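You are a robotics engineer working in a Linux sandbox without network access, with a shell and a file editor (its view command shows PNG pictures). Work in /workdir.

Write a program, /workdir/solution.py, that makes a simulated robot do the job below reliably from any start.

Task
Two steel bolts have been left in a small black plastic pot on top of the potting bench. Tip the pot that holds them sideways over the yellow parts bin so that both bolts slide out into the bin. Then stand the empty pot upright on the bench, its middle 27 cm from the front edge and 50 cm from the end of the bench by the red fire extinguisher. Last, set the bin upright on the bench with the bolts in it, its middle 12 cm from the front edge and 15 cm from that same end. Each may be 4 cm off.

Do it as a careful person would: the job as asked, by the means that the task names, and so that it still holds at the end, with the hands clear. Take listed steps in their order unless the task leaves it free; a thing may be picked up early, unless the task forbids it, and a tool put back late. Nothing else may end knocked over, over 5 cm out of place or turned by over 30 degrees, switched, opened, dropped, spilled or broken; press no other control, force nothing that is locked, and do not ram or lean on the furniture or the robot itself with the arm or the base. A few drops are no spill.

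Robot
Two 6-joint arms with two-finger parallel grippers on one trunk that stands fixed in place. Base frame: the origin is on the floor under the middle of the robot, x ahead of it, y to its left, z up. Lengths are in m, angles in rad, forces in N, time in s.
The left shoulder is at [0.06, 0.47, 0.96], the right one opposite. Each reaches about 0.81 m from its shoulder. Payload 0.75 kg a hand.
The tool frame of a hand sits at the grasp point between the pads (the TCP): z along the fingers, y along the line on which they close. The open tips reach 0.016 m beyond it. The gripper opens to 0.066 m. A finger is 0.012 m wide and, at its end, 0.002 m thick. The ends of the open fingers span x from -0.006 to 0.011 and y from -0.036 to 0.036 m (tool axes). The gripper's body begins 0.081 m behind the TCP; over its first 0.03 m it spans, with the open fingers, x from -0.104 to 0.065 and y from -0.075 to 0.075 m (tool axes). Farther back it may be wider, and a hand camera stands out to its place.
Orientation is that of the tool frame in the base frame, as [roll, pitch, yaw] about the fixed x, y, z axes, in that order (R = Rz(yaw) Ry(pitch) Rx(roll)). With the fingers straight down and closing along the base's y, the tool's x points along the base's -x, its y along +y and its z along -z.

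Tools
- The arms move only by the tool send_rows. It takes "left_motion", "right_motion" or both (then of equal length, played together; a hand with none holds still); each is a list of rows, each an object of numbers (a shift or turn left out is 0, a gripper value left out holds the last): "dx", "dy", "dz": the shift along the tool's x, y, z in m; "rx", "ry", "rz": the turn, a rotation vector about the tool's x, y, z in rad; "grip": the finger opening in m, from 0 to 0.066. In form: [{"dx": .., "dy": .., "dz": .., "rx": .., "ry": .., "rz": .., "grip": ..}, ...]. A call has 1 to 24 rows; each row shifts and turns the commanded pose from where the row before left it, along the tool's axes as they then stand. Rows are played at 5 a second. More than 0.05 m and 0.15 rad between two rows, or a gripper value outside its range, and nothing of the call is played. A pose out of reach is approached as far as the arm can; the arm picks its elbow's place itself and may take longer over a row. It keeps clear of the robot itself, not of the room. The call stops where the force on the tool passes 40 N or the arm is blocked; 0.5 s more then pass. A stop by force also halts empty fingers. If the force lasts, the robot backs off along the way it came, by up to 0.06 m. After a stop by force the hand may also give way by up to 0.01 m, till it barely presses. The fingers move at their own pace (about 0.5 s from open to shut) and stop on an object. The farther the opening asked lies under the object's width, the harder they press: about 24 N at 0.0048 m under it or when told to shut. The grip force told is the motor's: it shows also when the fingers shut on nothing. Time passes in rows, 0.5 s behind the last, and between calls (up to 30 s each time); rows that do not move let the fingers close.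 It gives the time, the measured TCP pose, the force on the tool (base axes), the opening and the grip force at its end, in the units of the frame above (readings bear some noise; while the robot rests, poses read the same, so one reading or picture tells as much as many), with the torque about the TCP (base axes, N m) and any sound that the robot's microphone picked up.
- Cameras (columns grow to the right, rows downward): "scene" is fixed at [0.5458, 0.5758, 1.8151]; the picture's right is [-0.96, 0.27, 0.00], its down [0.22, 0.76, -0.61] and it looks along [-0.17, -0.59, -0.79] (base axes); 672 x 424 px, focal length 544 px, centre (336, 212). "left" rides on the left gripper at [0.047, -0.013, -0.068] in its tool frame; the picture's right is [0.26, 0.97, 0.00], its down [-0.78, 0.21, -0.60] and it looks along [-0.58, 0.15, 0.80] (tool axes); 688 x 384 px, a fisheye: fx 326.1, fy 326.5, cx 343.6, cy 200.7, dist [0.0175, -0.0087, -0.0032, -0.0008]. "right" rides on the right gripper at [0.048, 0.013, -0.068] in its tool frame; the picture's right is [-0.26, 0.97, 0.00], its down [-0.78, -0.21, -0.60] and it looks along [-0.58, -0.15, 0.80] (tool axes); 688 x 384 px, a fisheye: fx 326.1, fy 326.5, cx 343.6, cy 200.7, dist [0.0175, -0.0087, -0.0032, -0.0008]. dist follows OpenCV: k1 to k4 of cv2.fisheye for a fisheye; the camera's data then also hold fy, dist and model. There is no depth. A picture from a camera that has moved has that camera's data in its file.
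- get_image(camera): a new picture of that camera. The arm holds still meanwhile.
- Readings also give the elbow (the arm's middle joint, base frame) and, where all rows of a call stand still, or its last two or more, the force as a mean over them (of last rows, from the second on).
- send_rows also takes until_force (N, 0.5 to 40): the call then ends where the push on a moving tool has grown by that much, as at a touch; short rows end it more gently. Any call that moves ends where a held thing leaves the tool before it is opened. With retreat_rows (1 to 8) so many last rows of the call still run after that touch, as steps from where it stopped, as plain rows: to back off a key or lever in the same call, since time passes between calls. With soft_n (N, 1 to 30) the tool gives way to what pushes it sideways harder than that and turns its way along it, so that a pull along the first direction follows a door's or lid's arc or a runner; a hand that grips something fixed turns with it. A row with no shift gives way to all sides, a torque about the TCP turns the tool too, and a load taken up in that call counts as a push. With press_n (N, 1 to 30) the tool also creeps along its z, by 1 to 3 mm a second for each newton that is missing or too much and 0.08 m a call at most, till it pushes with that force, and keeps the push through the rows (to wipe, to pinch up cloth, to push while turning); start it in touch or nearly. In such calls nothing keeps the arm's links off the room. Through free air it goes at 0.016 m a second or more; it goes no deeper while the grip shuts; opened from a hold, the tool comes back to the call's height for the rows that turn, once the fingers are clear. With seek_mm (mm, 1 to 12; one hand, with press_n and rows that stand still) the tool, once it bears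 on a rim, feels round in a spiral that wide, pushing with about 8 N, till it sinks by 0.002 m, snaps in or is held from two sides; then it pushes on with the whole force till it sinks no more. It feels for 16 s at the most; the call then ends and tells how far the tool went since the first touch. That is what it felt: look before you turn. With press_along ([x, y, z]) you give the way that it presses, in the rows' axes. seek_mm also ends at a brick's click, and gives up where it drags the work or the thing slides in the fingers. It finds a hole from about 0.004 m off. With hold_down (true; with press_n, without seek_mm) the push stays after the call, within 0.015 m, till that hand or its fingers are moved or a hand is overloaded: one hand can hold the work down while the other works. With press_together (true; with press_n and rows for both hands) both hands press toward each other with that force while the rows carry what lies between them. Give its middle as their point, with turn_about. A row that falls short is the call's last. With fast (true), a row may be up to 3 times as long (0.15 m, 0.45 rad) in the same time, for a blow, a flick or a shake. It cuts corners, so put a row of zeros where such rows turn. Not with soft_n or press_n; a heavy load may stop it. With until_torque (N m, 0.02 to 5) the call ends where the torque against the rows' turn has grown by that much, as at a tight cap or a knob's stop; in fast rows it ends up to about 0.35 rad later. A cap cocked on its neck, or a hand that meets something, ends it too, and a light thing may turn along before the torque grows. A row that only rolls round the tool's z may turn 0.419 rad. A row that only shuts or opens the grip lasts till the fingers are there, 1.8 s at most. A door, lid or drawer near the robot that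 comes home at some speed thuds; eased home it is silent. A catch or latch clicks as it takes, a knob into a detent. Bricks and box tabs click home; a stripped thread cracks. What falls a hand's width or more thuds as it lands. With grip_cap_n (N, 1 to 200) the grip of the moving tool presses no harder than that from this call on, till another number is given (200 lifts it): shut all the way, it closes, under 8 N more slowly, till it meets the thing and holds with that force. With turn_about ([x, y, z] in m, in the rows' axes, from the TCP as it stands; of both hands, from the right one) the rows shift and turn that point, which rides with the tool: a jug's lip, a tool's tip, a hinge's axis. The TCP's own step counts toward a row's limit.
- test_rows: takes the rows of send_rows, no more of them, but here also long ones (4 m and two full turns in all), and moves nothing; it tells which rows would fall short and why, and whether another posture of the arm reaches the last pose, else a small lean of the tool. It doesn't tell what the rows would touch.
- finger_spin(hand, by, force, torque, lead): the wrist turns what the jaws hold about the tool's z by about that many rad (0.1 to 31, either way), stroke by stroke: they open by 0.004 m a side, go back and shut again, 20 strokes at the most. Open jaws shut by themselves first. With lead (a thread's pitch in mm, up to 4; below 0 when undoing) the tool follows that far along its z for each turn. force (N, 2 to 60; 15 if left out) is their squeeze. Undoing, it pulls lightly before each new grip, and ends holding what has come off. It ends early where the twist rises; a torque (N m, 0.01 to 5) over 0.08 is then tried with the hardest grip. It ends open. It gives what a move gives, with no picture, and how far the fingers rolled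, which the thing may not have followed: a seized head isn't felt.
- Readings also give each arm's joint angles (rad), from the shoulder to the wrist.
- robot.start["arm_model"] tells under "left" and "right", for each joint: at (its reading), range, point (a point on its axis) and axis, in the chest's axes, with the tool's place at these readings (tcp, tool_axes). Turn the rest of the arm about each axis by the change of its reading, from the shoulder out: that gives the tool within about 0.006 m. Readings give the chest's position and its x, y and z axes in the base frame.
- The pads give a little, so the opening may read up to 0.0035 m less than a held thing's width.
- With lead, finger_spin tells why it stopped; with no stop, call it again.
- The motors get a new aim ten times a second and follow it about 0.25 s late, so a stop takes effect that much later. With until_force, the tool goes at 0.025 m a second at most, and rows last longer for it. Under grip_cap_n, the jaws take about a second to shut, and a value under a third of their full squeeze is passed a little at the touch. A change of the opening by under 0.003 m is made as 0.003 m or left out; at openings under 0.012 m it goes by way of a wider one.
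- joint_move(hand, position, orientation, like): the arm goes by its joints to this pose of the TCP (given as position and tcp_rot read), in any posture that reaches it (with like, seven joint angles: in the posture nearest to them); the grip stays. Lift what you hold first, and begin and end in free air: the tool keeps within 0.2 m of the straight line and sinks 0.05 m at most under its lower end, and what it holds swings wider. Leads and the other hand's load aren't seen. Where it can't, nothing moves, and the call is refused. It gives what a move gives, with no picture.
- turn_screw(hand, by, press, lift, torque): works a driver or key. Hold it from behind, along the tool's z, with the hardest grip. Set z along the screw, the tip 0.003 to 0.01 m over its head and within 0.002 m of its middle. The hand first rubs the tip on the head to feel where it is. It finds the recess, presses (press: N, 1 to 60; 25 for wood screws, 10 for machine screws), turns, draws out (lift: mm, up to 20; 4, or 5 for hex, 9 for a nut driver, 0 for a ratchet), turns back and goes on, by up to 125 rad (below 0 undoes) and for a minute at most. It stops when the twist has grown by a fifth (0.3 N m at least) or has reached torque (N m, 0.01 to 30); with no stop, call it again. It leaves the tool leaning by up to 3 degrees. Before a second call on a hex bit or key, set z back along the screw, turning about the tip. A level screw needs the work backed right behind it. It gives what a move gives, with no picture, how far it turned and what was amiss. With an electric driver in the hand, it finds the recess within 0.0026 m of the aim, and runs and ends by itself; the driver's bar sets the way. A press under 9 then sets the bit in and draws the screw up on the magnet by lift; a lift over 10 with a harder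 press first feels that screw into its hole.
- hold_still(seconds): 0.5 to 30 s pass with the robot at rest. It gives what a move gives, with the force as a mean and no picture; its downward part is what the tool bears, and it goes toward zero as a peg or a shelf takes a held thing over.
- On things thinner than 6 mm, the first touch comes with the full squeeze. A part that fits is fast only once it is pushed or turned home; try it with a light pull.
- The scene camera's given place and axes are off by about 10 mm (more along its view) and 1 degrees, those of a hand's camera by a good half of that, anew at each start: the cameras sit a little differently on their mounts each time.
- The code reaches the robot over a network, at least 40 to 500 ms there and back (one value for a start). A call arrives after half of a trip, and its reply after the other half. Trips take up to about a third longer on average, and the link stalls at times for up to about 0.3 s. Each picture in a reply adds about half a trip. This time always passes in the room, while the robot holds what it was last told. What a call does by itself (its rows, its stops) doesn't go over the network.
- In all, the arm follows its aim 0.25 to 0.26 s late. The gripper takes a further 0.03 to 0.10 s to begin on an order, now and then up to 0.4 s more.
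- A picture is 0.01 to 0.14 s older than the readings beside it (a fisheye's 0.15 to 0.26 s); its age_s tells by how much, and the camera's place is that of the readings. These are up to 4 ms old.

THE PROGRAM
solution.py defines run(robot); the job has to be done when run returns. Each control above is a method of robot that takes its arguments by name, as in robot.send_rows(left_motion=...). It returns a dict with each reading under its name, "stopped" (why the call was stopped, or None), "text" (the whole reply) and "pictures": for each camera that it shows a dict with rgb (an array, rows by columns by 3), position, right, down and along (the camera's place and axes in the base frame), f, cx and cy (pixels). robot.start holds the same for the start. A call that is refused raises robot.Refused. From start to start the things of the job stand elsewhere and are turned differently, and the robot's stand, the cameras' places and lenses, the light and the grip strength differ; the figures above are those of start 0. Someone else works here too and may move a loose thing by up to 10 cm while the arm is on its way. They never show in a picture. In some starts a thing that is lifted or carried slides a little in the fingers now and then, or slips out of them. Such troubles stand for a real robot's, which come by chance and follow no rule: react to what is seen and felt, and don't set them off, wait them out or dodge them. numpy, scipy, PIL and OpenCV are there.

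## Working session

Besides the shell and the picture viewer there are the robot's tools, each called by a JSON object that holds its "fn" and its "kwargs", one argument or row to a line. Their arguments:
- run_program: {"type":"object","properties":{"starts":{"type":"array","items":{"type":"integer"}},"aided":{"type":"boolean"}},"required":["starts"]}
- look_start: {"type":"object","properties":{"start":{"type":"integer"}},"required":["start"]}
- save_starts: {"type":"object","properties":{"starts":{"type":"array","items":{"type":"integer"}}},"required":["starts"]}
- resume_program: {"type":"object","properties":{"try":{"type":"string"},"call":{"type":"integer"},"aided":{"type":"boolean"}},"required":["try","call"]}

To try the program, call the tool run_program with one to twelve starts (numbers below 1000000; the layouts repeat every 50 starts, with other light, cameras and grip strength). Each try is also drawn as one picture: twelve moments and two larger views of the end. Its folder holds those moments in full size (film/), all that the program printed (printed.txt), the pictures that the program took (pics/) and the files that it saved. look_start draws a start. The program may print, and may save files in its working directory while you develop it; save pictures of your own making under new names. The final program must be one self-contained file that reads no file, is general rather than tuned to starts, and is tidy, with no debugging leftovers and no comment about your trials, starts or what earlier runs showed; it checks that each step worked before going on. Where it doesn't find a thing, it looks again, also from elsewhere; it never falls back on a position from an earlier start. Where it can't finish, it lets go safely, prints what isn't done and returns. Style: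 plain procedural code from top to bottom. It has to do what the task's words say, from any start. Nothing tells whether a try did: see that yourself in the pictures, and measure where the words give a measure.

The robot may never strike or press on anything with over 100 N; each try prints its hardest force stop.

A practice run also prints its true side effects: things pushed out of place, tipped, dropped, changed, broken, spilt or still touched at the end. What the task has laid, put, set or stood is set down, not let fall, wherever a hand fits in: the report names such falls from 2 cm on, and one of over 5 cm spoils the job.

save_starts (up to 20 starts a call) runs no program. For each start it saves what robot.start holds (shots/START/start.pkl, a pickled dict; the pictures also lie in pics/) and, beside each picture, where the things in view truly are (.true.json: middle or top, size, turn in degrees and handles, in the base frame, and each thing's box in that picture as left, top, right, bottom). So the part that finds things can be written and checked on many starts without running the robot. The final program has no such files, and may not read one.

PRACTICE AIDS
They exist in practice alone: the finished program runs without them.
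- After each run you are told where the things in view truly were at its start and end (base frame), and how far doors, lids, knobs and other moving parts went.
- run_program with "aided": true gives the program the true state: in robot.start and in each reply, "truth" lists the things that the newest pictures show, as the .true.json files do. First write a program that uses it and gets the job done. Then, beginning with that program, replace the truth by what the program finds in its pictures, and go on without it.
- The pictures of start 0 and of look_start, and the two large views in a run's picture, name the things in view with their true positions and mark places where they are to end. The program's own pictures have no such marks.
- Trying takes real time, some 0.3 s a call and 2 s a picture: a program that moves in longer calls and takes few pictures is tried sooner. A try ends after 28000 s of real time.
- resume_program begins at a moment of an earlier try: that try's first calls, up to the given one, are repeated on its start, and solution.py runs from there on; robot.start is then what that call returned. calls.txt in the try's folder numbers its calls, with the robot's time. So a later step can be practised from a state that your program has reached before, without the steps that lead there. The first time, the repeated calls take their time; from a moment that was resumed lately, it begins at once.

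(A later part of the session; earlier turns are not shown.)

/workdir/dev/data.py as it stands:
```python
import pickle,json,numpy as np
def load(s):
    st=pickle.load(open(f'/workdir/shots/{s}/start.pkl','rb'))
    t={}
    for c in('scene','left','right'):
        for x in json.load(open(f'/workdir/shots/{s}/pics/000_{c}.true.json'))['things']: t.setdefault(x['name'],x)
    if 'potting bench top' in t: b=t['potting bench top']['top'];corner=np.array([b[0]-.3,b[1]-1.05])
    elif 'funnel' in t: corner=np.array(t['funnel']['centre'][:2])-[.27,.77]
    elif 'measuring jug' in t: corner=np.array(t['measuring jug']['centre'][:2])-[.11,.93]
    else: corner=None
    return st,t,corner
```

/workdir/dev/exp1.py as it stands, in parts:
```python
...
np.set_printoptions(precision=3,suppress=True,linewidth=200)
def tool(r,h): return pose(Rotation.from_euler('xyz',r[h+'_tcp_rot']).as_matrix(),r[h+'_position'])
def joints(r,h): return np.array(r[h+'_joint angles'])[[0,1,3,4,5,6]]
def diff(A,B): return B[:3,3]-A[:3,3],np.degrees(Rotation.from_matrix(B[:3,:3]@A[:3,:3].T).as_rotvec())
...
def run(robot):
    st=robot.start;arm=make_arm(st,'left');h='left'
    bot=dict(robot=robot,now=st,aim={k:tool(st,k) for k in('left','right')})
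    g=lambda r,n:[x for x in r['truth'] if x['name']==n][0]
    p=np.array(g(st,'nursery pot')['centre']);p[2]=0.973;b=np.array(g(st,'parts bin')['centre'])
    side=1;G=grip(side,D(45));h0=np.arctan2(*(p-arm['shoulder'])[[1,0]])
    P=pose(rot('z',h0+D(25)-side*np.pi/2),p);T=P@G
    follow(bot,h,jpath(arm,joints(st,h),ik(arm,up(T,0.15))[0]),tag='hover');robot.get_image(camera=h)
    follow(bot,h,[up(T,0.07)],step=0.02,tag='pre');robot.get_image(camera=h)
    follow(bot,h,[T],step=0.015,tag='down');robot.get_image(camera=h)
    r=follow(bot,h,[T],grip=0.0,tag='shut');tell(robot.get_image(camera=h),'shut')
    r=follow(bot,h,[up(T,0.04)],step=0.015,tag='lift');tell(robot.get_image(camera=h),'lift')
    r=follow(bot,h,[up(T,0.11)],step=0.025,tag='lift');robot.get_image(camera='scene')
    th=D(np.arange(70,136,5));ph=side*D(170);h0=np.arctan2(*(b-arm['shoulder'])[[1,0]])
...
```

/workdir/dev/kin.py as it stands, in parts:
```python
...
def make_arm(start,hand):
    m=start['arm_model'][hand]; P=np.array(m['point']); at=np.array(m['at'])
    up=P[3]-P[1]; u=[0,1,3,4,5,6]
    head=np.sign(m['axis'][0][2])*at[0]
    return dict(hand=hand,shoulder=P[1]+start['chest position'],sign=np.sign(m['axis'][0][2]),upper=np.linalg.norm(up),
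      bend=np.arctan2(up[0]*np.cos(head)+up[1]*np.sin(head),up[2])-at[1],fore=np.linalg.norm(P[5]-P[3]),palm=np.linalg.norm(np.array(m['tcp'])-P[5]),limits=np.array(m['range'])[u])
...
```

View /tmp/a.png

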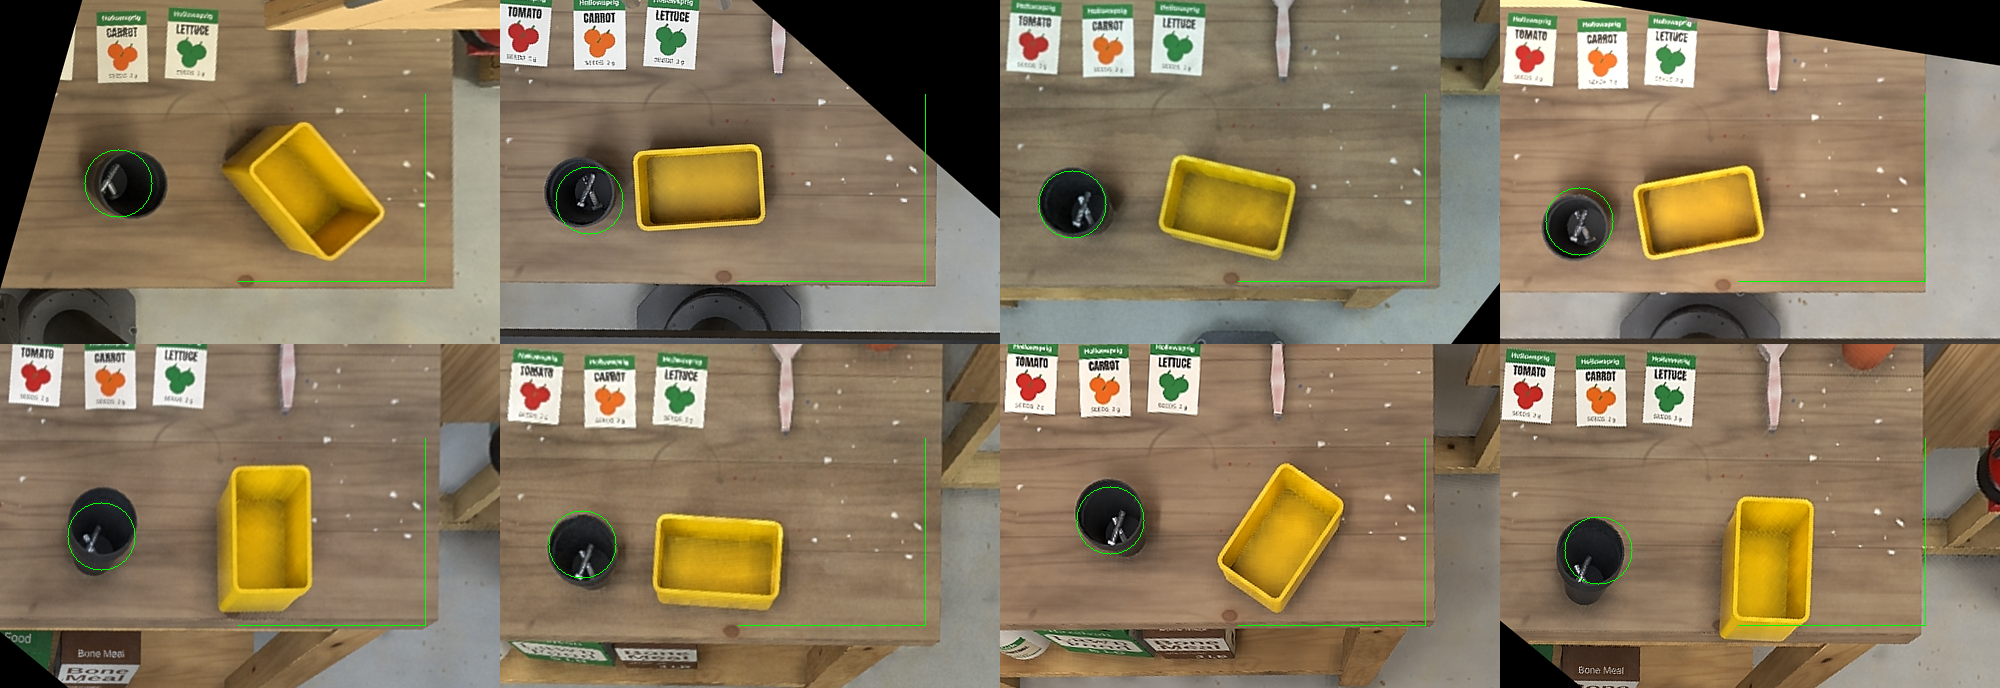

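```bash
cd /workdir/dev; cat > p0_head.py <<'E'
"""Tip two bolts out of a pot into a parts bin, then stand pot and bin at their places on the bench."""
import itertools

import cv2
import numpy as np
from scipy.optimize import least_squares
from scipy.spatial.transform import Rotation

# Places, measured from the bench's front edge and from its end by the fire extinguisher.
POT_PLACE = np.array([0.27, 0.50])
BIN_PLACE = np.array([0.12, 0.15])

# The bench, and the length of it that is left free for the job.
BENCH_HEIGHT = 0.88
SLAB_THICKNESS = 0.035
FREE_LENGTH = 0.74

# Outlines are rounded rectangles: half of the straight width, half of the straight length, corner radius.
POT = {"name": "pot", "height": 0.093, "rim": (0.0, 0.0, 0.050), "foot": (0.0, 0.0, 0.036), "taper": 0.10}
BIN = {"name": "bin", "height": 0.075, "rim": (0.043, 0.078, 0.012), "foot": (0.040, 0.075, 0.012), "taper": 0.0}

HANDS = ("left", "right")
OPEN = 0.066
PINCH_DEPTH = 0.018
UP = np.array([0.0, 0.0, 1.0])


class Unfinished(Exception):
    """The job can't be carried on."""


# ---------------------------------------------------------------- geometry

def turn(axis, angle):
    """Rotation matrices about the x, y or z axis."""
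    angle = np.asarray(angle, float)
    i, j = {"x": (1, 2), "y": (2, 0), "z": (0, 1)}[axis]
    matrix = np.zeros(angle.shape + (3, 3))
    matrix[..., 3 - i - j, 3 - i - j] = 1.0
    matrix[..., i, i] = matrix[..., j, j] = np.cos(angle)
    matrix[..., j, i] = np.sin(angle)
    matrix[..., i, j] = -np.sin(angle)
    return matrix


def pose(rotation, position):
    rotation, position = np.asarray(rotation, float), np.asarray(position, float)
    frame = np.zeros(np.broadcast_shapes(rotation.shape[:-2], position.shape[:-1]) + (4, 4))
    frame[..., :3, :3] = rotation
    frame[..., :3, 3] = position
    frame[..., 3, 3] = 1.0
    return frame


def shifted(frame, offset):
    return pose(frame[..., :3, :3], frame[..., :3, 3] + offset)


def raised(frame, height):
    return shifted(frame, np.multiply.outer(height, UP))


def carried(frame, points):
    """Points given in a frame, or in each of many frames, in base coordinates."""
    return points @ np.swapaxes(frame[..., :3, :3], -1, -2) + frame[..., None, :3, 3]


def bearing(vector):
    return np.arctan2(vector[..., 1], vector[..., 0])


def level(angle):
    """Horizontal unit vectors with these bearings."""
    return np.stack([np.cos(angle), np.sin(angle), np.zeros_like(angle)], -1)


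def wrapped(angle):
    return (angle + np.pi) % (2 * np.pi) - np.pi


def outline(size, height, count=24):
    """Points round a rounded rectangle, with more of them along its straight sides."""
    half_width, half_length, radius = size
    normals = level((np.arange(count) + 0.5) * 2 * np.pi / count)
    points = np.sign(normals) * [half_width, half_length, 0.0] + radius * normals + height * UP
    if half_length:
        ahead = np.roll(points, 1, axis=0)
        straight = np.linalg.norm(ahead - points, axis=1) > half_width
        points = np.vstack([points] + [(points + k * (ahead - points))[straight] for k in (0.25, 0.5, 0.75)])
    return points


def body_points(shape):
    """Points on a thing, in its own frame, whose origin is the middle of its rim."""
    waist = np.add(shape["rim"], shape["foot"]) / 2
    return np.vstack([outline(shape["rim"], 0.0, 16), outline(waist, -shape["height"] / 2, 16),
                      outline(shape["foot"], -shape["height"], 16)])


def finger_points(opening):
    return np.array([[0.002, side * (opening / 2 + thickness), z] for side in (1, -1)
                     for thickness, z in ((0.002, 0.016), (0.013, -0.01), (0.026, -0.04), (0.04, -0.07))])


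def palm_points():
    """Points on the gripper's rails, its two camera housings and the wrist."""
    boxes = (((-0.025, 0.025), (-0.075, -0.04, 0.04, 0.075), (-0.081, -0.105)),
             ((-0.108, -0.08, -0.05), (-0.023, 0.023), (-0.081, -0.125)),
             ((0.065,), (-0.023, 0.023), (-0.06, -0.085)),
             ((-0.035, 0.035), (-0.035, 0.035), (-0.16, -0.23)))
    return np.array([point for box in boxes for point in itertools.product(*box)])


def side_distance(shape, frame, points):
    """How far points lie outside a standing thing's rim, seen from above."""
    half_width, half_length, radius = shape["rim"]
    beyond = np.abs((points - frame[:3, 3]) @ frame[:3, :2]) - [half_width, half_length]
    return np.linalg.norm(np.maximum(beyond, 0), axis=-1) + np.minimum(beyond.max(-1), 0) - radius


def gap(shape, frame, points):
    """The least distance between points and a standing thing, taken as solid."""
    return np.maximum(side_distance(shape, frame, points), points[..., 2] - frame[2, 3]).min()


def standing(shape, place, yaw):
    return pose(turn("z", yaw), [place[0], place[1], BENCH_HEIGHT + shape["height"]])


# ---------------------------------------------------------------- the arms

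def arm_geometry(start, hand):
    """Link lengths and joint limits of an arm, whose last three axes meet in one point."""
    model = start["arm_model"][hand]
    points, angles = np.array(model["point"]), model["at"]
    sense = np.sign(model["axis"][0][2])
    upper = points[3] - points[1]
    return {"shoulder": points[1] + start["chest position"], "sense": sense,
            "upper": np.linalg.norm(upper),
            "crook": np.arctan2(upper @ level(sense * angles[0]), upper[2]) - angles[1],
            "fore": np.linalg.norm(points[5] - points[3]),
            "palm": np.linalg.norm(model["tcp"] - points[5]),
            "limits": np.delete(model["range"], 2, axis=0)}


def forward(arm, joints):
    """Tool poses for joint angles."""
    q = np.moveaxis(joints, -1, 0)
    swing = turn("z", arm["sense"] * q[0])
    upper = swing @ turn("y", q[1] + arm["crook"])
    fore = swing @ turn("y", q[1] + q[2])
    tool = fore @ turn("z", arm["sense"] * q[3]) @ turn("y", q[4]) @ turn("z", arm["sense"] * q[5])
    return pose(tool, arm["shoulder"] + arm["upper"] * upper[..., 2] + arm["fore"] * fore[..., 2]
                + arm["palm"] * tool[..., 2])


def inverse(arm, frames):
    """Joint angles for tool poses, with the elbow up and the wrist unflipped, and the reach left over."""
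    a, b = arm["upper"], arm["fore"]
    wrist = frames[..., :3, 3] - arm["palm"] * frames[..., :3, 2] - arm["shoulder"]
    span = np.linalg.norm(wrist, axis=-1)
    line = np.arccos(wrist[..., 2] / span)
    upper = line - np.arccos(np.clip((a * a + span * span - b * b) / (2 * a * span), -1, 1)) - arm["crook"]
    fore = line + np.arccos(np.clip((b * b + span * span - a * a) / (2 * b * span), -1, 1))
    rest = np.swapaxes(turn("z", bearing(wrist)) @ turn("y", fore), -1, -2) @ frames[..., :3, :3]
    joints = [arm["sense"] * bearing(wrist), upper, fore - upper,
              arm["sense"] * np.arctan2(rest[..., 1, 2], rest[..., 0, 2]),
              np.arccos(np.clip(rest[..., 2, 2], -1, 1)),
              arm["sense"] * np.arctan2(rest[..., 2, 1], -rest[..., 2, 0])]
    return np.stack(joints, -1), a + b - span


def ease(arm, path):
    """How well an arm can follow poses: its distance (rad) from joint ends, a straight wrist and full stretch."""
    joints, spare = inverse(arm, path)
    joints = np.unwrap(joints, axis=0)
    ends = np.minimum(joints - arm["limits"][:, 0], arm["limits"][:, 1] - joints).min()
    return min(ends, joints[:, 4].min() - 0.15, 15 * spare.min())


def joint_path(arm, begin, end, count=40):
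    """Tool poses on the way between two poses when all joints turn evenly."""
    return forward(arm, np.linspace(inverse(arm, begin)[0], inverse(arm, end)[0], count))


def reach_bearing(arm, frame):
    return bearing(frame[:3, 3] - arm["shoulder"])


# ---------------------------------------------------------------- moving

def measured(job, hand):
    reading = job["reading"]
    return pose(Rotation.from_euler("xyz", reading[hand + "_tcp_rot"]).as_matrix(), reading[hand + "_position"])


def resampled(path, stride, twist):
    """Evenly paced poses along a path, at most a stride (m) and a twist (rad) apart."""
    turns = Rotation.from_matrix(np.swapaxes(path[:-1, :3, :3], 1, 2) @ path[1:, :3, :3])
    shifts = np.diff(path[:, :3, 3], axis=0)
    rows = np.maximum(np.linalg.norm(shifts, axis=1) / stride, turns.magnitude() / twist) + 1e-6
    marks = np.concatenate([[0.0], np.cumsum(rows)])
    at = np.interp(np.linspace(0, marks[-1], int(np.ceil(marks[-1])) + 1), marks, np.arange(len(path)))
    index = np.minimum(at.astype(int), len(path) - 2)
    part = (at - index)[:, None]
    return pose(path[index, :3, :3] @ Rotation.from_rotvec(part * turns.as_rotvec()[index]).as_matrix(),
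                path[index, :3, 3] + part * shifts[index])


def follow(job, hand, path, stride=0.04, twist=0.13, grip=None, **options):
    """Lead the commanded pose along a path. Tells whether the arm got through without a stop."""
    path = resampled(np.concatenate([job["aim"][hand][None], np.reshape(path, (-1, 4, 4))]), stride, twist)
    steps = np.linalg.inv(path[:-1]) @ path[1:]
    values = np.hstack([steps[:, :3, 3], Rotation.from_matrix(steps[:, :3, :3]).as_rotvec()])
    rows = [dict(zip(("dx", "dy", "dz", "rx", "ry", "rz"), row)) for row in values.tolist()]
    if grip is not None:
        rows[0]["grip"] = grip
    for first in range(0, len(rows), 24):
        job["reading"] = job["robot"].send_rows(**{hand + "_motion": rows[first:first + 24]}, **options)
        if job["reading"]["stopped"]:
            job["aim"][hand] = measured(job, hand)
            return False
    job["aim"][hand] = path[-1]
    return True


def set_grip(job, hand, opening):
    follow(job, hand, job["aim"][hand], grip=opening)


def travel(job, hand, target, **options):
    return follow(job, hand, joint_path(job["arms"][hand], job["aim"][hand], target)[1:], **options)


def home_in(job, hand, target, tolerance, rounds=2):
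    """Make up for the arm's sag and friction by aiming past the target. Returns the distance left."""
    for _ in range(rounds):
        miss = target[:3, 3] - measured(job, hand)[:3, 3]
        aim = shifted(job["aim"][hand], miss)
        if np.linalg.norm(miss) < tolerance or np.linalg.norm(aim[:3, 3] - target[:3, 3]) > 0.035:
            break
        follow(job, hand, aim, stride=0.01)
    return np.linalg.norm(target[:3, 3] - measured(job, hand)[:3, 3])


E
cat > p2_plan.py <<'E'
# ---------------------------------------------------------------- planning

def pinch(shape, outward, along, slant, camera_up, slide=0.0):
    """The tool's pose, in a thing's frame, for pinching the wall that faces outward.

    The fingers lean by the slant within the wall's plane and point along (+1 or -1) that wall.
    """
    half_width, half_length, radius = shape["rim"]
    normal = level(outward)
    tangent = along * np.cross(UP, normal)
    wall_up = np.cos(shape["taper"]) * UP + np.sin(shape["taper"]) * normal
    z = np.sin(slant) * tangent - np.cos(slant) * wall_up
    x = (np.cos(slant) * tangent + np.sin(slant) * wall_up) * (1 if camera_up else -1)
    distance = np.abs(normal) @ [half_width, half_length, 0.0] + radius - 0.002
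    return pose(np.stack([x, np.cross(z, x), z], 1), distance * normal + slide * tangent - PINCH_DEPTH * wall_up)


def room(job, path, opening, things, load=None):
    """The least distance of the hand and its load, along a path, from things and from the far part of the bench."""
    points = np.vstack([finger_points(opening), palm_points()] + ([] if load is None else [load]))
    points = carried(path, points).reshape(-1, 3)
    far = np.maximum(job["corner"][1] + FREE_LENGTH - points[:, 1], points[:, 2] - BENCH_HEIGHT - 0.15).min()
    return min([far + 0.02] + [gap(shape, job[shape["name"]], points) for shape in things])


def merit(arm_ease, clearance):
    """One figure for a plan, below zero where it can't be carried out safely."""
    return min(arm_ease - 0.08, 12 * (clearance - 0.008), 0.3)


def station_merit(job, hand, shape, frame, hold, lift):
    """The merit of pinching, or letting go of, a thing that stands in this pose."""
    other = BIN if shape is POT else POT
    column = raised(frame @ hold, np.linspace(0, lift, 4))
    palm = carried(column[0], palm_points())
    clearance = min(room(job, column, OPEN, [other]), gap(shape, frame, palm) + 0.01,
                    palm[:, 2].min() - BENCH_HEIGHT)
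    return merit(ease(job["arms"][hand], column), clearance)


def pot_stations(job, place, hold, lift):
    """Poses of the pot at a place, turned for various headings of the hand, with their merits, best first."""
    outward = bearing(place - job["arms"]["left"]["shoulder"][:2])
    options = []
    for offset in np.radians([-50, -40, -30, -20, 20, 30, 40, 50]):
        frame = standing(POT, place, outward + offset - bearing(hold[:3, 2]))
        options.append((station_merit(job, "left", POT, frame, hold, lift) - 0.05 * abs(offset), frame))
    return sorted(options, key=lambda option: -option[0])


def tipping_path(job, hold, lip_bearing, offset, slide, tilts):
    """Tool poses that tip the held pot over the bin, and the poses of the pot.

    The hand keeps its heading, the lip stays just short of the spot where the bolts are to land, and
    everything passes a little above the bin's rim.
    """
    bin_frame = job["bin"]
    landing = bin_frame[:3, 3] + slide * bin_frame[:3, 1]
    tipped = turn("y", tilts) @ turn("z", -lip_bearing)
    heading = bearing(landing - job["arms"]["left"]["shoulder"]) + offset
    flow = heading - bearing(tipped @ hold[:3, 2])
    tipped = turn("z", flow) @ tipped
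    frames = pose(tipped, landing - POUR_LEAD * level(flow) - tipped @ (POT["rim"][2] * level(lip_bearing)))
    points = carried(frames, np.vstack([body_points(POT), carried(hold, palm_points())]))
    aside = np.maximum(side_distance(BIN, bin_frame, points) - 0.025, 0)
    floor = np.maximum(bin_frame[2, 3] - 1.5 * aside, BENCH_HEIGHT)
    lift = (floor - points[..., 2]).max(axis=1) + POUR_CLEARANCE
    return raised(frames, lift) @ hold, flow, lift


def plan_tipping(job, hold, begin, last_tilt):
    """The best way from a lifted pose over the bin and through the tipping: merit, approach, tipping path."""
    arm = job["arms"]["left"]
    tilts = np.linspace(np.radians(65), last_tilt, 9)
    sliding = np.argmin(np.abs(tilts - np.radians(103)))
    along = np.sign(hold[1, 2])
    options = []
    for lip, offset, slide in itertools.product(np.radians([145, 160, 175, 190]),
                                                np.radians([-45, -35, -25, 25, 35, 45]), (0.0, -0.025, 0.025)):
        path, flow, lift = tipping_path(job, hold, along * lip, offset, slide, tilts)
        value = merit(ease(arm, path), 1.0)
        lengthwise = abs(level(flow[sliding]) @ job["bin"][:3, 1])
        options.append((value, value + 0.1 * lengthwise - 3 * abs(slide) - 4 * lift[sliding], path))
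    load = carried(np.linalg.inv(hold), body_points(POT))
    for value, _, path in sorted(options, key=lambda option: -option[1]):
        if value <= 0:
            continue
        for height in (0.0, 0.03):
            approach = joint_path(arm, raised(begin, height), path[0])
            upright = (approach @ np.linalg.inv(hold))[:, 2, 2].min() > np.cos(np.radians(70))
            if upright and room(job, approach, 0.0, [BIN], load) > 0.02:
                return value, approach, path
    return -1.0, None, None


def plan_pot_pinch(job, place, last_tilt):
    """The pot's pose and the hold on it that best serve for lifting it, tipping it and standing it at a place."""
    best = (0.0, None, None)
    for along in (-1, 1):
        hold = pinch(POT, 0.0, along, np.radians(45), True)
        put = pot_stations(job, place, hold, 0.06)[0][0]
        for take, frame in pot_stations(job, job["pot"][:2, 3], hold, CARRY_HEIGHT)[:4]:
            value = min(take, put)
            if value > best[0] and last_tilt:
                value = min(value, plan_tipping(job, hold, raised(frame @ hold, CARRY_HEIGHT), last_tilt)[0])
            if value > best[0]:
                best = (value, frame, hold)
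    return best


def plan_bin_move(job, hand, place):
    """The best hold on the bin for carrying it to a place: merit, hold, the bin's pose there."""
    arm = job["arms"][hand]
    best = (0.0, None, None)
    for wall, along, slant, camera_up, slide in itertools.product(
            range(4), (1, -1), np.radians([10, 25, 35, 45]), (True, False), (0.0, -0.02)):
        hold = pinch(BIN, wall * np.pi / 2, along, slant, camera_up, slide)
        take = station_merit(job, hand, BIN, job["bin"], hold, 0.06)
        cost = 0.08 * (wall % 2) + 2 * abs(slide) + (0.0 if camera_up else 0.03)
        if take * (1 - cost / 0.3) <= best[0]:
            continue
        load = carried(np.linalg.inv(hold), body_points(BIN))
        for spin in np.radians([0, -15, 15, -30, 30, -50, 50, -70, 70]):
            frame = standing(BIN, place, bearing(job["bin"][:3, 0]) + spin)
            path = slide_path(job["bin"], frame, BIN_LIFT) @ hold
            value = min(take, station_merit(job, hand, BIN, frame, hold, 0.06),
                        merit(ease(arm, path), room(job, path, 0.0, [POT], load) + 0.015))
            value *= 1 - (cost + 0.03 * abs(spin)) / 0.3
            if value > best[0]:
                best = (value, hold, frame)
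    return best


def slide_path(begin, end, height):
    """Poses of an upright thing on a straight, level way between two poses."""
    part = np.linspace(0, 1, 9)
    spin = wrapped(bearing(end[:3, 0]) - bearing(begin[:3, 0]))
    return raised(pose(turn("z", part * spin) @ begin[:3, :3],
                       begin[:3, 3] + part[:, None] * (end[:3, 3] - begin[:3, 3])), height)


E
python3 - <<'E'
s=open('p0_head.py').read()
s=s.replace("PINCH_DEPTH = 0.018\n","PINCH_DEPTH = 0.018\nCARRY_HEIGHT = 0.105\nBIN_LIFT = 0.025\nPOUR_LEAD = 0.022\nPOUR_CLEARANCE = 0.03\n")
open('p0_head.py','w').write(s)
E
cat > tplan.py <<'E'
exec(open('p0_head.py').read()+open('p2_plan.py').read())
from data import *
import time
for s in range(50):
    st,t,c=load(s)
    if c is None: c=np.array({3:[.33,-.28],6:[.38,-.28],18:[.33,-.28],20:[.28,-.33],25:[.38,-.33],29:[.33,-.28],32:[.28,-.28],48:[.38,-.28]}[s])
    job=dict(arms={h:arm_geometry(st,h) for h in HANDS},corner=c-[.01,.02])
    job['pot']=standing(POT,t['nursery pot']['centre'],0.);job['bin']=standing(BIN,t['parts bin']['centre'],np.radians(t['parts bin']['yaw']))
    t0=time.time();v,fr,hold=plan_pot_pinch(job,job['corner']+POT_PLACE,np.radians(125));t1=time.time()
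    txt=''
    if fr is not None:
        a=job['arms']['left'];v2,app,path=plan_tipping(job,hold,raised(fr@hold,CARRY_HEIGHT),np.radians(125));P=path@np.linalg.inv(hold)
        txt=f"side {np.sign(hold[1,2]):2.0f} off {np.degrees(wrapped(bearing((fr@hold)[:3,2])-reach_bearing(a,fr))):4.0f} pour {v2:.2f} off {np.degrees(wrapped(bearing(path[5,:3,2])-reach_bearing(a,job['bin']))):4.0f} lipz {carried(P[5],outline(POT['rim'],0))[:,2].min()-.955:.3f} len {abs(P[5,:3,2]@job['bin'][:3,1]):.2f}"
    job['pot']=standing(POT,job['corner']+POT_PLACE,0.);g=side_distance(BIN,job['bin'],job['pot'][:3,3])-.05
    vb,hb,fb=plan_bin_move(job,'right',job['corner']+BIN_PLACE)
    print(s,f'{v:.2f}',txt,f'| goalgap {g:.3f} bin {vb:.2f}',None if hb is None else (np.round(hb[:2,3],2),round(np.degrees(np.arccos(-hb[2,2]))),int(np.sign(hb[2,0]))),f'{t1-t0:.1f} {time.time()-t1:.1f}')
E
python3 tplan.py
```

```text
0 0.11 side -1 off   30 pour 0.11 off   35 lipz 0.030 len 0.96 | goalgap 0.099 bin 0.23 (array([0.05, 0.02]), 10, -1) 0.4 0.1
1 0.27 side -1 off   30 pour 0.30 off   35 lipz 0.030 len 0.28 | goalgap 0.041 bin 0.18 (array([0.  , 0.09]), 45, -1) 0.1 0.1
2 0.28 side -1 off  -20 pour 0.30 off  -25 lipz 0.030 len 0.62 | goalgap 0.037 bin 0.30 (array([-0.05,  0.  ]), 10, 1) 0.1 0.1
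3 0.27 side -1 off   30 pour 0.30 off   45 lipz 0.030 len 0.15 | goalgap 0.028 bin 0.13 (array([-0.02, -0.09]), 45, -1) 0.1 0.2
4 0.27 side  1 off   20 pour 0.30 off   25 lipz 0.030 len 0.90 | goalgap 0.080 bin 0.30 (array([0.05, 0.  ]), 10, 1) 0.1 0.1
5 0.28 side -1 off  -20 pour 0.30 off  -35 lipz 0.030 len 0.76 | goalgap 0.065 bin 0.26 (array([-0.05,  0.  ]), 35, 1) 0.1 0.1
6 0.27 side -1 off   30 pour 0.30 off   35 lipz 0.030 len 0.19 | goalgap 0.019 bin 0.00 None 0.1 0.1
7 0.10 side -1 off   30 pour 0.10 off   37 lipz 0.030 len 0.71 | goalgap 0.150 bin 0.30 (array([-0.05,  0.  ]), 10, 1) 0.4 0.1
8 0.28 side -1 off  -20 pour 0.30 off  -25 lipz 0.030 len 0.91 | goalgap 0.050 bin 0.19 (array([0.  , 0.09]), 25, -1) 0.1 0.1
9 0.28 side -1 off  -20 pour 0.30 off  -45 lipz 0.029 len 0.72 | goalgap 0.090 bin 0.28 (array([-0.05,  0.  ]), 25, 1) 0.1 0.2
10 0.28 side -1 off  -20 pour 0.30 off  -24 lipz 0.030 len 0.43 | goalgap 0.084 bin 0.28 (array([0.05, 0.  ]), 25, 1) 0.1 0.1
11 0.26 side -1 off   30 pour 0.26 off   37 lipz 0.030 len 0.95 | goalgap 0.123 bin 0.30 (array([0.05, 0.  ]), 10, 1) 0.4 0.1
12 0.27 side -1 off   30 pour 0.30 off   35 lipz 0.030 len 0.26 | goalgap 0.059 bin 0.30 (array([-0.05,  0.  ]), 10, 1) 0.1 0.2
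13 0.28 side -1 off  -20 pour 0.30 off  -35 lipz 0.029 len 0.97 | goalgap 0.124 bin 0.19 (array([0.  , 0.09]), 45, 1) 0.1 0.2
14 0.27 side -1 off   40 pour 0.30 off   35 lipz 0.030 len 0.93 | goalgap 0.026 bin 0.28 (array([0.05, 0.  ]), 25, 1) 0.1 0.1
15 0.00 side -1 off   30 pour 0.00 off   37 lipz 0.030 len 0.85 | goalgap 0.089 bin 0.27 (array([-0.05,  0.  ]), 25, 1) 0.4 0.2
16 0.28 side -1 off  -20 pour 0.30 off  -45 lipz 0.030 len 0.91 | goalgap 0.088 bin 0.19 (array([-0.  , -0.09]), 45, 1) 0.1 0.1
17 0.28 side -1 off  -20 pour 0.30 off  -25 lipz 0.030 len 0.81 | goalgap 0.120 bin 0.30 (array([0.05, 0.  ]), 10, 1) 0.1 0.1
18 0.27 side -1 off   30 pour 0.30 off   45 lipz 0.030 len 0.51 | goalgap 0.050 bin 0.25 (array([0.05, 0.02]), 45, 1) 0.1 0.1
19 0.27 side -1 off   40 pour 0.30 off   45 lipz 0.030 len 0.96 | goalgap 0.014 bin 0.18 (array([0.  , 0.09]), 45, 1) 0.1 0.3
20 0.27 side -1 off   30 pour 0.30 off   35 lipz 0.030 len 0.89 | goalgap 0.047 bin 0.28 (array([0.05, 0.  ]), 25, 1) 0.1 0.1
21 0.28 side  1 off   20 pour 0.30 off   25 lipz 0.030 len 0.95 | goalgap 0.128 bin 0.30 (array([0.05, 0.  ]), 10, 1) 0.1 0.1
22 0.27 side -1 off   30 pour 0.30 off   45 lipz 0.030 len 0.68 | goalgap -0.003 bin 0.06 (array([-0.02, -0.09]), 45, 1) 0.1 0.1
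23 0.27 side  1 off  -30 pour 0.29 off  -34 lipz 0.030 len 0.74 | goalgap 0.128 bin 0.30 (array([-0.05,  0.  ]), 10, 1) 0.3 0.2
24 0.27 side -1 off   30 pour 0.30 off   35 lipz 0.030 len 0.73 | goalgap -0.006 bin 0.02 (array([0.  , 0.09]), 45, 1) 0.1 0.2
25 0.28 side -1 off  -20 pour 0.30 off  -25 lipz 0.030 len 0.96 | goalgap 0.029 bin 0.22 (array([0.  , 0.09]), 35, 1) 0.1 0.1
26 0.08 side -1 off   30 pour 0.08 off   35 lipz 0.030 len 0.98 | goalgap 0.129 bin 0.28 (array([0.05, 0.  ]), 25, 1) 0.2 0.3
27 0.25 side -1 off  -20 pour 0.25 off  -27 lipz 0.030 len 0.82 | goalgap 0.117 bin 0.30 (array([0.05, 0.  ]), 10, 1) 0.4 0.1
28 0.27 side -1 off   30 pour 0.29 off   35 lipz 0.030 len 0.26 | goalgap 0.086 bin 0.28 (array([0.05, 0.  ]), 25, 1) 0.1 0.1
29 0.27 side -1 off   30 pour 0.28 off   35 lipz 0.030 len 0.93 | goalgap 0.095 bin 0.22 (array([-0.  , -0.09]), 25, 1) 0.3 0.2
30 0.28 side  1 off   20 pour 0.30 off   27 lipz 0.030 len 0.88 | goalgap 0.137 bin 0.30 (array([0.05, 0.  ]), 10, 1) 0.1 0.1
31 0.00  | goalgap 0.167 bin 0.30 (array([0.05, 0.  ]), 10, 1) 0.4 0.1
32 0.27 side -1 off   30 pour 0.29 off   45 lipz 0.030 len 0.35 | goalgap 0.079 bin 0.28 (array([-0.05,  0.  ]), 25, 1) 0.1 0.2
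33 0.27 side -1 off   30 pour 0.30 off   35 lipz 0.030 len 0.48 | goalgap 0.074 bin 0.30 (array([0.05, 0.  ]), 10, 1) 0.1 0.1
34 0.28 side  1 off   20 pour 0.30 off   25 lipz 0.030 len 0.73 | goalgap 0.183 bin 0.30 (array([0.05, 0.  ]), 10, 1) 0.1 0.1
35 0.24 side  1 off  -30 pour 0.24 off  -37 lipz 0.030 len 0.78 | goalgap 0.126 bin 0.29 (array([-0.05,  0.  ]), 10, 1) 0.4 0.1
36 0.28 side -1 off  -20 pour 0.28 off  -25 lipz 0.030 len 0.98 | goalgap 0.191 bin 0.30 (array([0.05, 0.  ]), 10, 1) 0.1 0.1
37 0.28 side  1 off   20 pour 0.30 off   25 lipz 0.030 len 0.93 | goalgap 0.098 bin 0.19 (array([-0.  , -0.09]), 45, 1) 0.1 0.1
38 0.28 side  1 off   20 pour 0.30 off   25 lipz 0.030 len 0.96 | goalgap 0.151 bin 0.30 (array([-0.05,  0.  ]), 10, 1) 0.1 0.1
39 0.27 side -1 off   30 pour 0.30 off   35 lipz 0.030 len 0.95 | goalgap 0.074 bin 0.18 (array([ 0.05, -0.02]), 35, -1) 0.1 0.1
40 0.28 side -1 off  -20 pour 0.30 off  -25 lipz 0.030 len 0.86 | goalgap 0.129 bin 0.30 (array([0.05, 0.  ]), 10, 1) 0.1 0.1
41 0.28 side -1 off  -20 pour 0.30 off  -25 lipz 0.030 len 0.91 | goalgap 0.154 bin 0.30 (array([-0.05,  0.  ]), 10, 1) 0.1 0.2
42 0.28 side -1 off  -20 pour 0.30 off  -25 lipz 0.030 len 0.72 | goalgap 0.086 bin 0.29 (array([0.05, 0.  ]), 10, 1) 0.1 0.1
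43 0.28 side -1 off  -20 pour 0.30 off  -25 lipz 0.030 len 0.83 | goalgap 0.153 bin 0.30 (array([0.05, 0.  ]), 10, 1) 0.1 0.1
44 0.25 side -1 off   30 pour 0.25 off   35 lipz 0.030 len 0.89 | goalgap 0.125 bin 0.28 (array([0.05, 0.  ]), 25, 1) 0.4 0.1
45 0.00  | goalgap 0.146 bin 0.30 (array([0.05, 0.  ]), 10, 1) 0.4 0.1
46 0.28 side -1 off  -20 pour 0.30 off  -35 lipz 0.030 len 0.74 | goalgap 0.108 bin 0.30 (array([0.05, 0.  ]), 10, 1) 0.1 0.1
47 0.28 side -1 off  -20 pour 0.30 off  -25 lipz 0.030 len 0.97 | goalgap 0.125 bin 0.30 (array([-0.05,  0.  ]), 10, 1) 0.1 0.1
48 0.28 side -1 off  -20 pour 0.30 off  -45 lipz 0.030 len 0.89 | goalgap 0.083 bin 0.19 (array([0.  , 0.09]), 45, 1) 0.1 0.1
49 0.28 side -1 off  -20 pour 0.30 off  -25 lipz 0.030 len 0.93 | goalgap 0.136 bin 0.30 (array([0.05, 0.  ]), 10, 1) 0.1 0.1
```

```bash
cd /workdir/dev; df -h /workdir | tail -1; cat > dbg.py <<'E'


# ================= development wrapper =================
import pickle as _pk, sys as _sys, traceback as _tb
_real_run = run
class _Spy:
    def __init__(s, robot):
        s._r = robot; s.start = robot.start; s.Refused = robot.Refused; s.log = []; s.last = robot.start; s.n = 0; s.seen = {}
        s.note('start', {}, robot.start)
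    def note(s, name, kw, r):
        if 'clock' in r: s.last = r
        stack = [f.name for f in _tb.extract_stack()[:-2] if f.filename.endswith('solution.py')][2:]
        e = dict(n=s.n, name=name, stack=stack, kw={k: (len(v) if isinstance(v, list) and k.endswith('motion') else v) for k, v in kw.items()},
                 reading={k: v for k, v in s.last.items() if k not in ('pictures', 'truth', 'arm_model')}, truth=r.get('truth'), pictures={})
        for c, p in r.get('pictures', {}).items():
            e['pictures'][c] = dict(p, rgb=cv2.imencode('.png', p['rgb'])[1])
        s.log.append(e); s.n += 1
        if name != 'get_image':
            odd = {k: v for k, v in r.items() if not k.startswith(('left', 'right', 'chest', 'truth', 'pic', 'text', 'clock', 'arm_model')) and v}
            if odd: print(f'  [{s.n-1} t={s.last["clock"]}]', '>'.join(stack[-3:]), odd)
    def __getattr__(s, name):
        def call(**kw):
            r = getattr(s._r, name)(**kw); s.note(name, kw, r); return r
        return call
def run(robot):
    np.set_printoptions(precision=3, suppress=True, linewidth=200)
    spy = _Spy(robot)
    try: _real_run(spy)
    finally: _pk.dump(spy.log, open('log.pkl', 'wb'))
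E
cat > aided.py <<'E'
def true_frame(job, shape):
    for e in job['robot'].log[::-1]:
        for x in e['truth'] or []:
            if x['name'] == {'pot': 'nursery pot', 'bin': 'parts bin'}[shape['name']]:
                return standing(shape, x['centre'], np.radians(x['yaw']))
def snap(job, cam): return job['robot'].get_image(camera=cam)
def survey(job):
    snap(job, 'scene'); job['pot'] = true_frame(job, POT); job['bin'] = true_frame(job, BIN)
def moved(job, shape):
    new = true_frame(job, shape); d = np.linalg.norm(new[:2, 3] - job[shape['name']][:2, 3])
    if d > 0.01: print('MOVED', shape['name'], d, job['reading']['clock']); job[shape['name']] = new
    return d > 0.01
def say(job, hand, tag, T=None):
    r = job['reading']; print(tag, r['clock'], 'miss', None if T is None else measured(job, hand)[:3, 3] - T[:3, 3], 'F', r[hand + '_contact_force'], 'w', r[hand + '_gripper_width'], r[hand + '_gripper_force'])
def take(job, hand, shape, T):
    travel(job, hand, raised(T, 0.13 if shape is POT else 0.09), grip=OPEN); snap(job, hand); snap(job, 'scene')
    if moved(job, shape): return False
    follow(job, hand, raised(T, 0.05), stride=0.025); home_in(job, hand, raised(T, 0.05), 0.006, 1); snap(job, hand)
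    if moved(job, shape): follow(job, hand, raised(T, 0.12)); return False
    follow(job, hand, raised(job['aim'][hand], -0.05), stride=0.015); home_in(job, hand, T, 0.004); say(job, hand, 'down', T); snap(job, hand)
    set_grip(job, hand, 0.0); say(job, hand, 'shut', T); snap(job, hand)
    return True
def put(job, hand, T):
    follow(job, hand, raised(T, 0.015), stride=0.02); home_in(job, hand, raised(T, 0.015), 0.006); say(job, hand, 'above', T); snap(job, hand)
    for i in range(6):
        z = measured(job, hand)[2, 3]
        follow(job, hand, raised(job['aim'][hand], -0.008), stride=0.004); say(job, hand, ' lower', T)
        if i and z - measured(job, hand)[2, 3] < 0.002: break
    follow(job, hand, raised(job['aim'][hand], 0.008), stride=0.004); say(job, hand, ' ease', T)
    set_grip(job, hand, 0.04); say(job, hand, 'open', T)
    follow(job, hand, raised(T, 0.06), stride=0.015); follow(job, hand, raised(T, 0.10), grip=OPEN); snap(job, hand)
def move_bin(job, hands, places):
    for _ in range(3):
        (v, hold, frame), hand = max(((plan_bin_move(job, h, p), h) for h in hands for p in places), key=lambda o: o[0][0])
        print('bin plan', hand, v, hold[:3, 3], np.degrees(np.arccos(-hold[2, 2])), hold[2, 0], frame[:2, 3])
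        if take(job, hand, BIN, job['bin'] @ hold): break
    T = raised(job['bin'] @ hold, BIN_LIFT)
    follow(job, hand, raised(T, 0.015), stride=0.015); home_in(job, hand, T, 0.006); say(job, hand, 'lifted', T); snap(job, hand)
    sag = job['aim'][hand][2, 3] - T[2, 3]
    follow(job, hand, slide_path(job['bin'], frame, BIN_LIFT + sag) @ hold, stride=0.025, twist=0.1); say(job, hand, 'carried', frame @ hold)
    put(job, hand, frame @ hold); park(job, hand); survey(job)
def park(job, hand):
    travel(job, hand, job['home'][hand])
def run(robot):
    st = robot.start
    job = dict(robot=robot, reading=st, arms={h: arm_geometry(st, h) for h in HANDS})
    job['aim'] = {h: measured(job, h) for h in HANDS}
    job['home'] = {h: pose(turn('y', np.pi), job['arms'][h]['shoulder'] + [0.24, 0, 0.2]) for h in HANDS}
    t = {x['name']: x for x in st['truth']}
    if 'potting bench top' in t: b = t['potting bench top']['top']; c = np.array([b[0] - .3, b[1] - 1.05])
    elif 'funnel' in t: c = np.array(t['funnel']['centre'][:2]) - [.27, .77]
    else:
        c = np.array({(.462,.303):[.33,-.28],(.512,.312):[.38,-.28],(.462,.295):[.33,-.28],(.347,.203):[.28,-.33],(.512,.194):[.38,-.33],(.462,.237):[.33,-.28],(.412,.298):[.28,-.28],(.512,.251):[.38,-.28]}[tuple(t['nursery pot']['centre'][:2])])
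    job['corner'] = c - [.01, .02]; print('corner', job['corner'])
    if abs(st['right_position'][1]) < 0.4: park(job, 'right')
    survey(job); place = job['corner'] + POT_PLACE; tilt = np.radians(125)
    for _ in range(4):
        v, frame, hold = plan_pot_pinch(job, place, tilt)
        if v < 0.15 or side_distance(BIN, job['bin'], np.r_[place, 0]) < 0.075:
            if job['bin'][1, 3] < 0 and job['aim']['left'][1, 3] < 0.4: park(job, 'left')
            move_bin(job, HANDS, [np.array([job['corner'][0] + 0.11, y]) for y in (-0.03, 0.0)]); continue
        print('pot plan', v, hold[1, 2])
        if take(job, 'left', POT, frame @ hold): break
    h = 'left'; T = frame @ hold
    follow(job, h, raised(T, 0.04), stride=0.015); say(job, h, 'lifted', T); snap(job, h); snap(job, 'scene')
    follow(job, h, raised(T, CARRY_HEIGHT + 0.01), stride=0.025); say(job, h, 'lifted', T); snap(job, h); moved(job, BIN)
    v, approach, path = plan_tipping(job, hold, raised(T, CARRY_HEIGHT), tilt)
    follow(job, h, raised(approach, 0.01), stride=0.035, twist=0.12); say(job, h, 'over', path[0]); home_in(job, h, path[0], 0.006); say(job, h, 'over', path[0]); snap(job, h); snap(job, 'scene'); moved(job, BIN)
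    off = job['aim'][h][:3, 3] - path[0][:3, 3]
    for i in (2, 4, 5, 6, 8):
        follow(job, h, shifted(path[i - (2 if i in (2, 4, 8) else 1) + 1:i + 1], off), twist=0.03); say(job, h, f' tilt{i}', path[i])
        job['robot'].log[-1]['plan'] = path[i] @ np.linalg.inv(hold)
    snap(job, h); snap(job, 'scene')
    follow(job, h, shifted(path[::-1], off))
    frame = pot_stations(job, place, hold, 0.06)[0][1]; T = frame @ hold
    follow(job, h, raised(joint_path(job['arms'][h], path[0], raised(T, CARRY_HEIGHT)), 0.01)); snap(job, h)
    put(job, h, T); park(job, h); survey(job)
    move_bin(job, ['right'], [job['corner'] + BIN_PLACE])
    print('END pot', job['pot'][:2, 3] - place, 'bin', job['bin'][:2, 3] - job['corner'] - BIN_PLACE)
E
cat p0_head.py p2_plan.py aided.py dbg.py > ../solution.py
```

```text
/dev/vda        252G  1.6G   80G   2% /
```

{"fn": "run_program", "kwargs": {
  "starts": [2,1],
  "aided": true
}}

```text
start 2: the program ran to its end; ended at 80 s after 69 calls; force stops 0; side effects: none; picture: runs/007_start2/film.png
truly, at the start (base frame, m): nursery pot middle [0.412, 0.132, 0.926], turned 0.0 degrees; parts bin middle [0.421, -0.037, 0.917], turned 4.0 degrees; medium hex bolt middle [0.411, 0.135, 0.893], turned 26.0 degrees; medium hex bolt middle [0.416, 0.14, 0.902], turned -24.0 degrees; potting bench top top [0.58, 0.67, 0.88], turned 0.0 degrees; measuring jug middle [0.39, 0.55, 0.952], turned -90.0 degrees; funnel middle [0.55, 0.39, 0.942], turned 0.0 degrees; clay pot middle [0.38, 0.75, 0.927], turned 0.0 degrees; plant food cap middle [0.67, 0.53, 1.038], turned -90.0 degrees; plant food bottle middle [0.67, 0.53, 0.955], turned -90.0 degrees
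truly, at the end (base frame, m): nursery pot middle [0.565, 0.092, 0.927], turned 13.0 degrees; parts bin middle [0.394, -0.249, 0.917], turned 6.0 degrees; medium hex bolt middle [0.363, -0.221, 0.889], turned -60.0 degrees; medium hex bolt middle [0.372, -0.19, 0.892], turned -25.0 degrees; measuring jug middle [0.39, 0.55, 0.952], turned -90.0 degrees; funnel middle [0.55, 0.39, 0.942], turned 0.0 degrees; clay pot middle [0.38, 0.75, 0.927], turned 0.0 degrees
corner [ 0.27 -0.4 ]
pot plan 0.28254670748005667 -0.7071067811865475
down 9.2 miss [ 0.     0.001 -0.002] F [3.2, 0.5, 8.1] w 0.066 0.1
shut 14.5 miss [-0.001 -0.    -0.005] F [0.8, 1.3, 8.1] w 0.0094 29.8
lifted 16.1 miss [-0.001  0.     0.017] F [0.5, -0.6, -9.9] w 0.007 29.8
lifted 17.7 miss [ 0.001 -0.001  0.092] F [0.7, -0.1, -9.3] w 0.007 30.4
over 21.5 miss [0.002 0.003 0.   ] F [-20.4, 18.8, -6.1] w 0.006 29.7
over 21.5 miss [0.002 0.003 0.   ] F [-20.4, 18.8, -6.1] w 0.006 29.7
 tilt2 24.3 miss [ 0.005 -0.003 -0.024] F [21.1, -18.6, -2.6] w 0.0062 29.8
 tilt4 26.7 miss [ 0.008 -0.003 -0.022] F [18.1, -16.2, -4.2] w 0.006 29.8
 tilt5 28.3 miss [ 0.008 -0.004 -0.019] F [16.8, -16.3, -3.4] w 0.006 29.6
 tilt6 29.9 miss [ 0.005 -0.004 -0.017] F [15.0, -15.0, -4.7] w 0.006 29.6
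 tilt8 32.3 miss [ 0.006 -0.005 -0.015] F [14.4, -14.3, -5.6] w 0.006 30.4
above 40.1 miss [ 0.    -0.001  0.018] F [3.4, -1.9, 5.8] w 0.006 30.2
 lower 41.4 miss [ 0.    -0.001  0.01 ] F [4.5, -1.7, 6.2] w 0.006 29.8
 lower 42.6 miss [ 0.001 -0.001  0.003] F [3.8, -1.3, 6.8] w 0.006 30.1
 lower 43.8 miss [ 0.002 -0.001 -0.001] F [4.8, -2.1, 9.5] w 0.006 29.8
 lower 45.0 miss [ 0.004 -0.001 -0.002] F [4.4, -1.3, 13.1] w 0.006 30.3
 ease 46.1 miss [ 0.003  0.001 -0.003] F [-8.7, 5.6, 3.3] w 0.006 30.1
open 47.1 miss [ 0.002  0.001 -0.007] F [-3.6, 2.1, 3.6] w 0.0398 0.1
bin plan right 0.3 [-0.053  0.    -0.018] 10.000000000000012 0.17364817766693033 [ 0.39 -0.25]
down 62.0 miss [ 0.002 -0.001  0.002] F [1.5, 1.5, 5.4] w 0.066 0.0
shut 63.3 miss [0.002 0.    0.002] F [-3.6, -5.9, 2.5] w 0.0022 30.4
lifted 64.7 miss [-0.    -0.002 -0.   ] F [-9.2, -12.4, -8.3] w 0.0022 29.9
carried 67.2 miss [0.001 0.002 0.031] F [12.0, 9.0, -0.2] w 0.0022 30.0
above 68.2 miss [-0.     0.     0.016] F [3.2, 2.6, 4.0] w 0.0022 30.1
 lower 69.5 miss [ 0.001 -0.001  0.009] F [1.1, 1.8, 5.3] w 0.0022 30.2
 lower 70.7 miss [0.002 0.    0.003] F [2.5, 0.3, 8.6] w 0.0022 29.6
 lower 71.8 miss [0.004 0.    0.002] F [4.1, 2.1, 24.2] w 0.0024 30.4
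 ease 73.0 miss [0.002 0.    0.003] F [-4.5, -2.3, 3.3] w 0.0022 29.8
open 74.0 miss [ 0.001 -0.001 -0.   ] F [1.7, 0.7, 4.5] w 0.0402 0.1
END pot [ 0.025 -0.008] bin [0.004 0.001]

start 1: the program ran to its end; ended at 100 s after 71 calls; force stops 0; side effects: none; picture: runs/007_start1/film.png
truly, at the start (base frame, m): nursery pot middle [0.462, 0.253, 0.926], turned 0.0 degrees; parts bin middle [0.49, 0.042, 0.917], turned -127.0 degrees; medium hex bolt middle [0.461, 0.256, 0.893], turned 26.0 degrees; medium hex bolt middle [0.466, 0.261, 0.902], turned -24.0 degrees; potting bench top top [0.63, 0.72, 0.88], turned 0.0 degrees
truly, at the end (base frame, m): nursery pot middle [0.611, 0.138, 0.927], turned -39.0 degrees; parts bin middle [0.436, -0.203, 0.917], turned -125.0 degrees; medium hex bolt middle [0.387, -0.178, 0.892], turned 60.0 degrees; medium hex bolt middle [0.434, -0.235, 0.89], turned 126.0 degrees; potting bench top top [0.63, 0.72, 0.88], turned 0.0 degrees; measuring jug middle [0.44, 0.6, 0.952], turned -90.0 degrees; funnel middle [0.6, 0.44, 0.942], turned 0.0 degrees
corner [ 0.32 -0.35]
pot plan 0.26883127241275084 -0.7071067811865475
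down 12.1 miss [ 0.001 -0.001  0.003] F [2.0, -3.8, 12.8] w 0.066 0.0
shut 13.8 miss [-0.001 -0.002 -0.001] F [0.7, -4.1, 10.4] w 0.0139 32.6
lifted 15.7 miss [-0.002  0.     0.026] F [1.1, -0.4, -10.5] w 0.007 33.0
lifted 18.0 miss [-0.001  0.     0.101] F [1.6, -0.8, -9.2] w 0.007 32.7
over 21.7 miss [-0.001  0.004  0.007] F [-10.5, 12.2, -2.2] w 0.007 32.7
over 22.7 miss [ 0.001 -0.001  0.001] F [-10.3, 12.2, -1.3] w 0.007 32.9
 tilt2 26.0 miss [ 0.002 -0.003  0.006] F [2.8, -0.7, 4.5] w 0.007 33.6
  [23 t=28.6] follow {'heard': 'thud'}
 tilt4 28.6 miss [ 0.003 -0.003  0.007] F [3.0, -1.7, 5.3] w 0.007 33.1
 tilt5 30.3 miss [ 0.003 -0.003  0.006] F [0.1, 1.6, 4.7] w 0.007 32.4
 tilt6 32.0 miss [ 0.002 -0.002  0.002] F [-6.7, 14.2, 1.8] w 0.007 33.3
 tilt8 34.8 miss [ 0.002 -0.002  0.003] F [-7.6, 13.0, 2.5] w 0.007 32.6
above 53.9 miss [-0.    -0.001  0.019] F [2.8, -1.0, 5.0] w 0.007 32.5
 lower 55.5 miss [ 0.001 -0.001  0.016] F [6.1, -1.2, 9.8] w 0.0068 33.6
 lower 56.9 miss [0.003 0.    0.015] F [3.5, 0.9, 12.1] w 0.0068 33.1
 ease 58.2 miss [0.002 0.001 0.014] F [-7.8, 2.7, 2.2] w 0.0068 32.8
open 59.3 miss [0.001 0.002 0.009] F [-5.7, 1.4, 1.4] w 0.0398 0.0
bin plan right 0.17934464607299427 [ 0.     0.088 -0.018] 45.0 -0.7071067811865475 [ 0.44 -0.2 ]
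down 77.2 miss [ 0.003 -0.001  0.008] F [17.0, 12.5, 18.7] w 0.0656 0.1
shut 79.0 miss [-0.002  0.002 -0.004] F [10.0, 7.8, 11.6] w 0.0022 32.9
lifted 81.0 miss [-0.002 -0.001 -0.   ] F [-17.5, -14.5, -7.4] w 0.0022 32.9
carried 84.1 miss [0.002 0.002 0.023] F [15.9, 5.9, -5.4] w 0.0022 32.8
above 85.3 miss [0.001 0.001 0.017] F [2.8, 2.1, 5.3] w 0.0022 33.4
 lower 87.1 miss [0.    0.    0.009] F [3.1, 0.8, 5.0] w 0.0022 32.9
 lower 88.5 miss [0.001 0.    0.001] F [1.3, 0.0, 4.7] w 0.0022 33.4
 lower 89.8 miss [ 0.001  0.001 -0.006] F [3.3, 0.4, 5.4] w 0.0022 32.9
 lower 91.2 miss [ 0.003  0.001 -0.007] F [1.3, -1.0, 13.1] w 0.0022 33.0
 ease 92.6 miss [ 0.002  0.001 -0.007] F [-3.7, -0.4, 2.6] w 0.0022 33.1
open 93.7 miss [ 0.001  0.001 -0.008] F [-0.3, 1.7, 3.3] w 0.0403 0.0
END pot [ 0.021 -0.012] bin [-0.004 -0.003]
```

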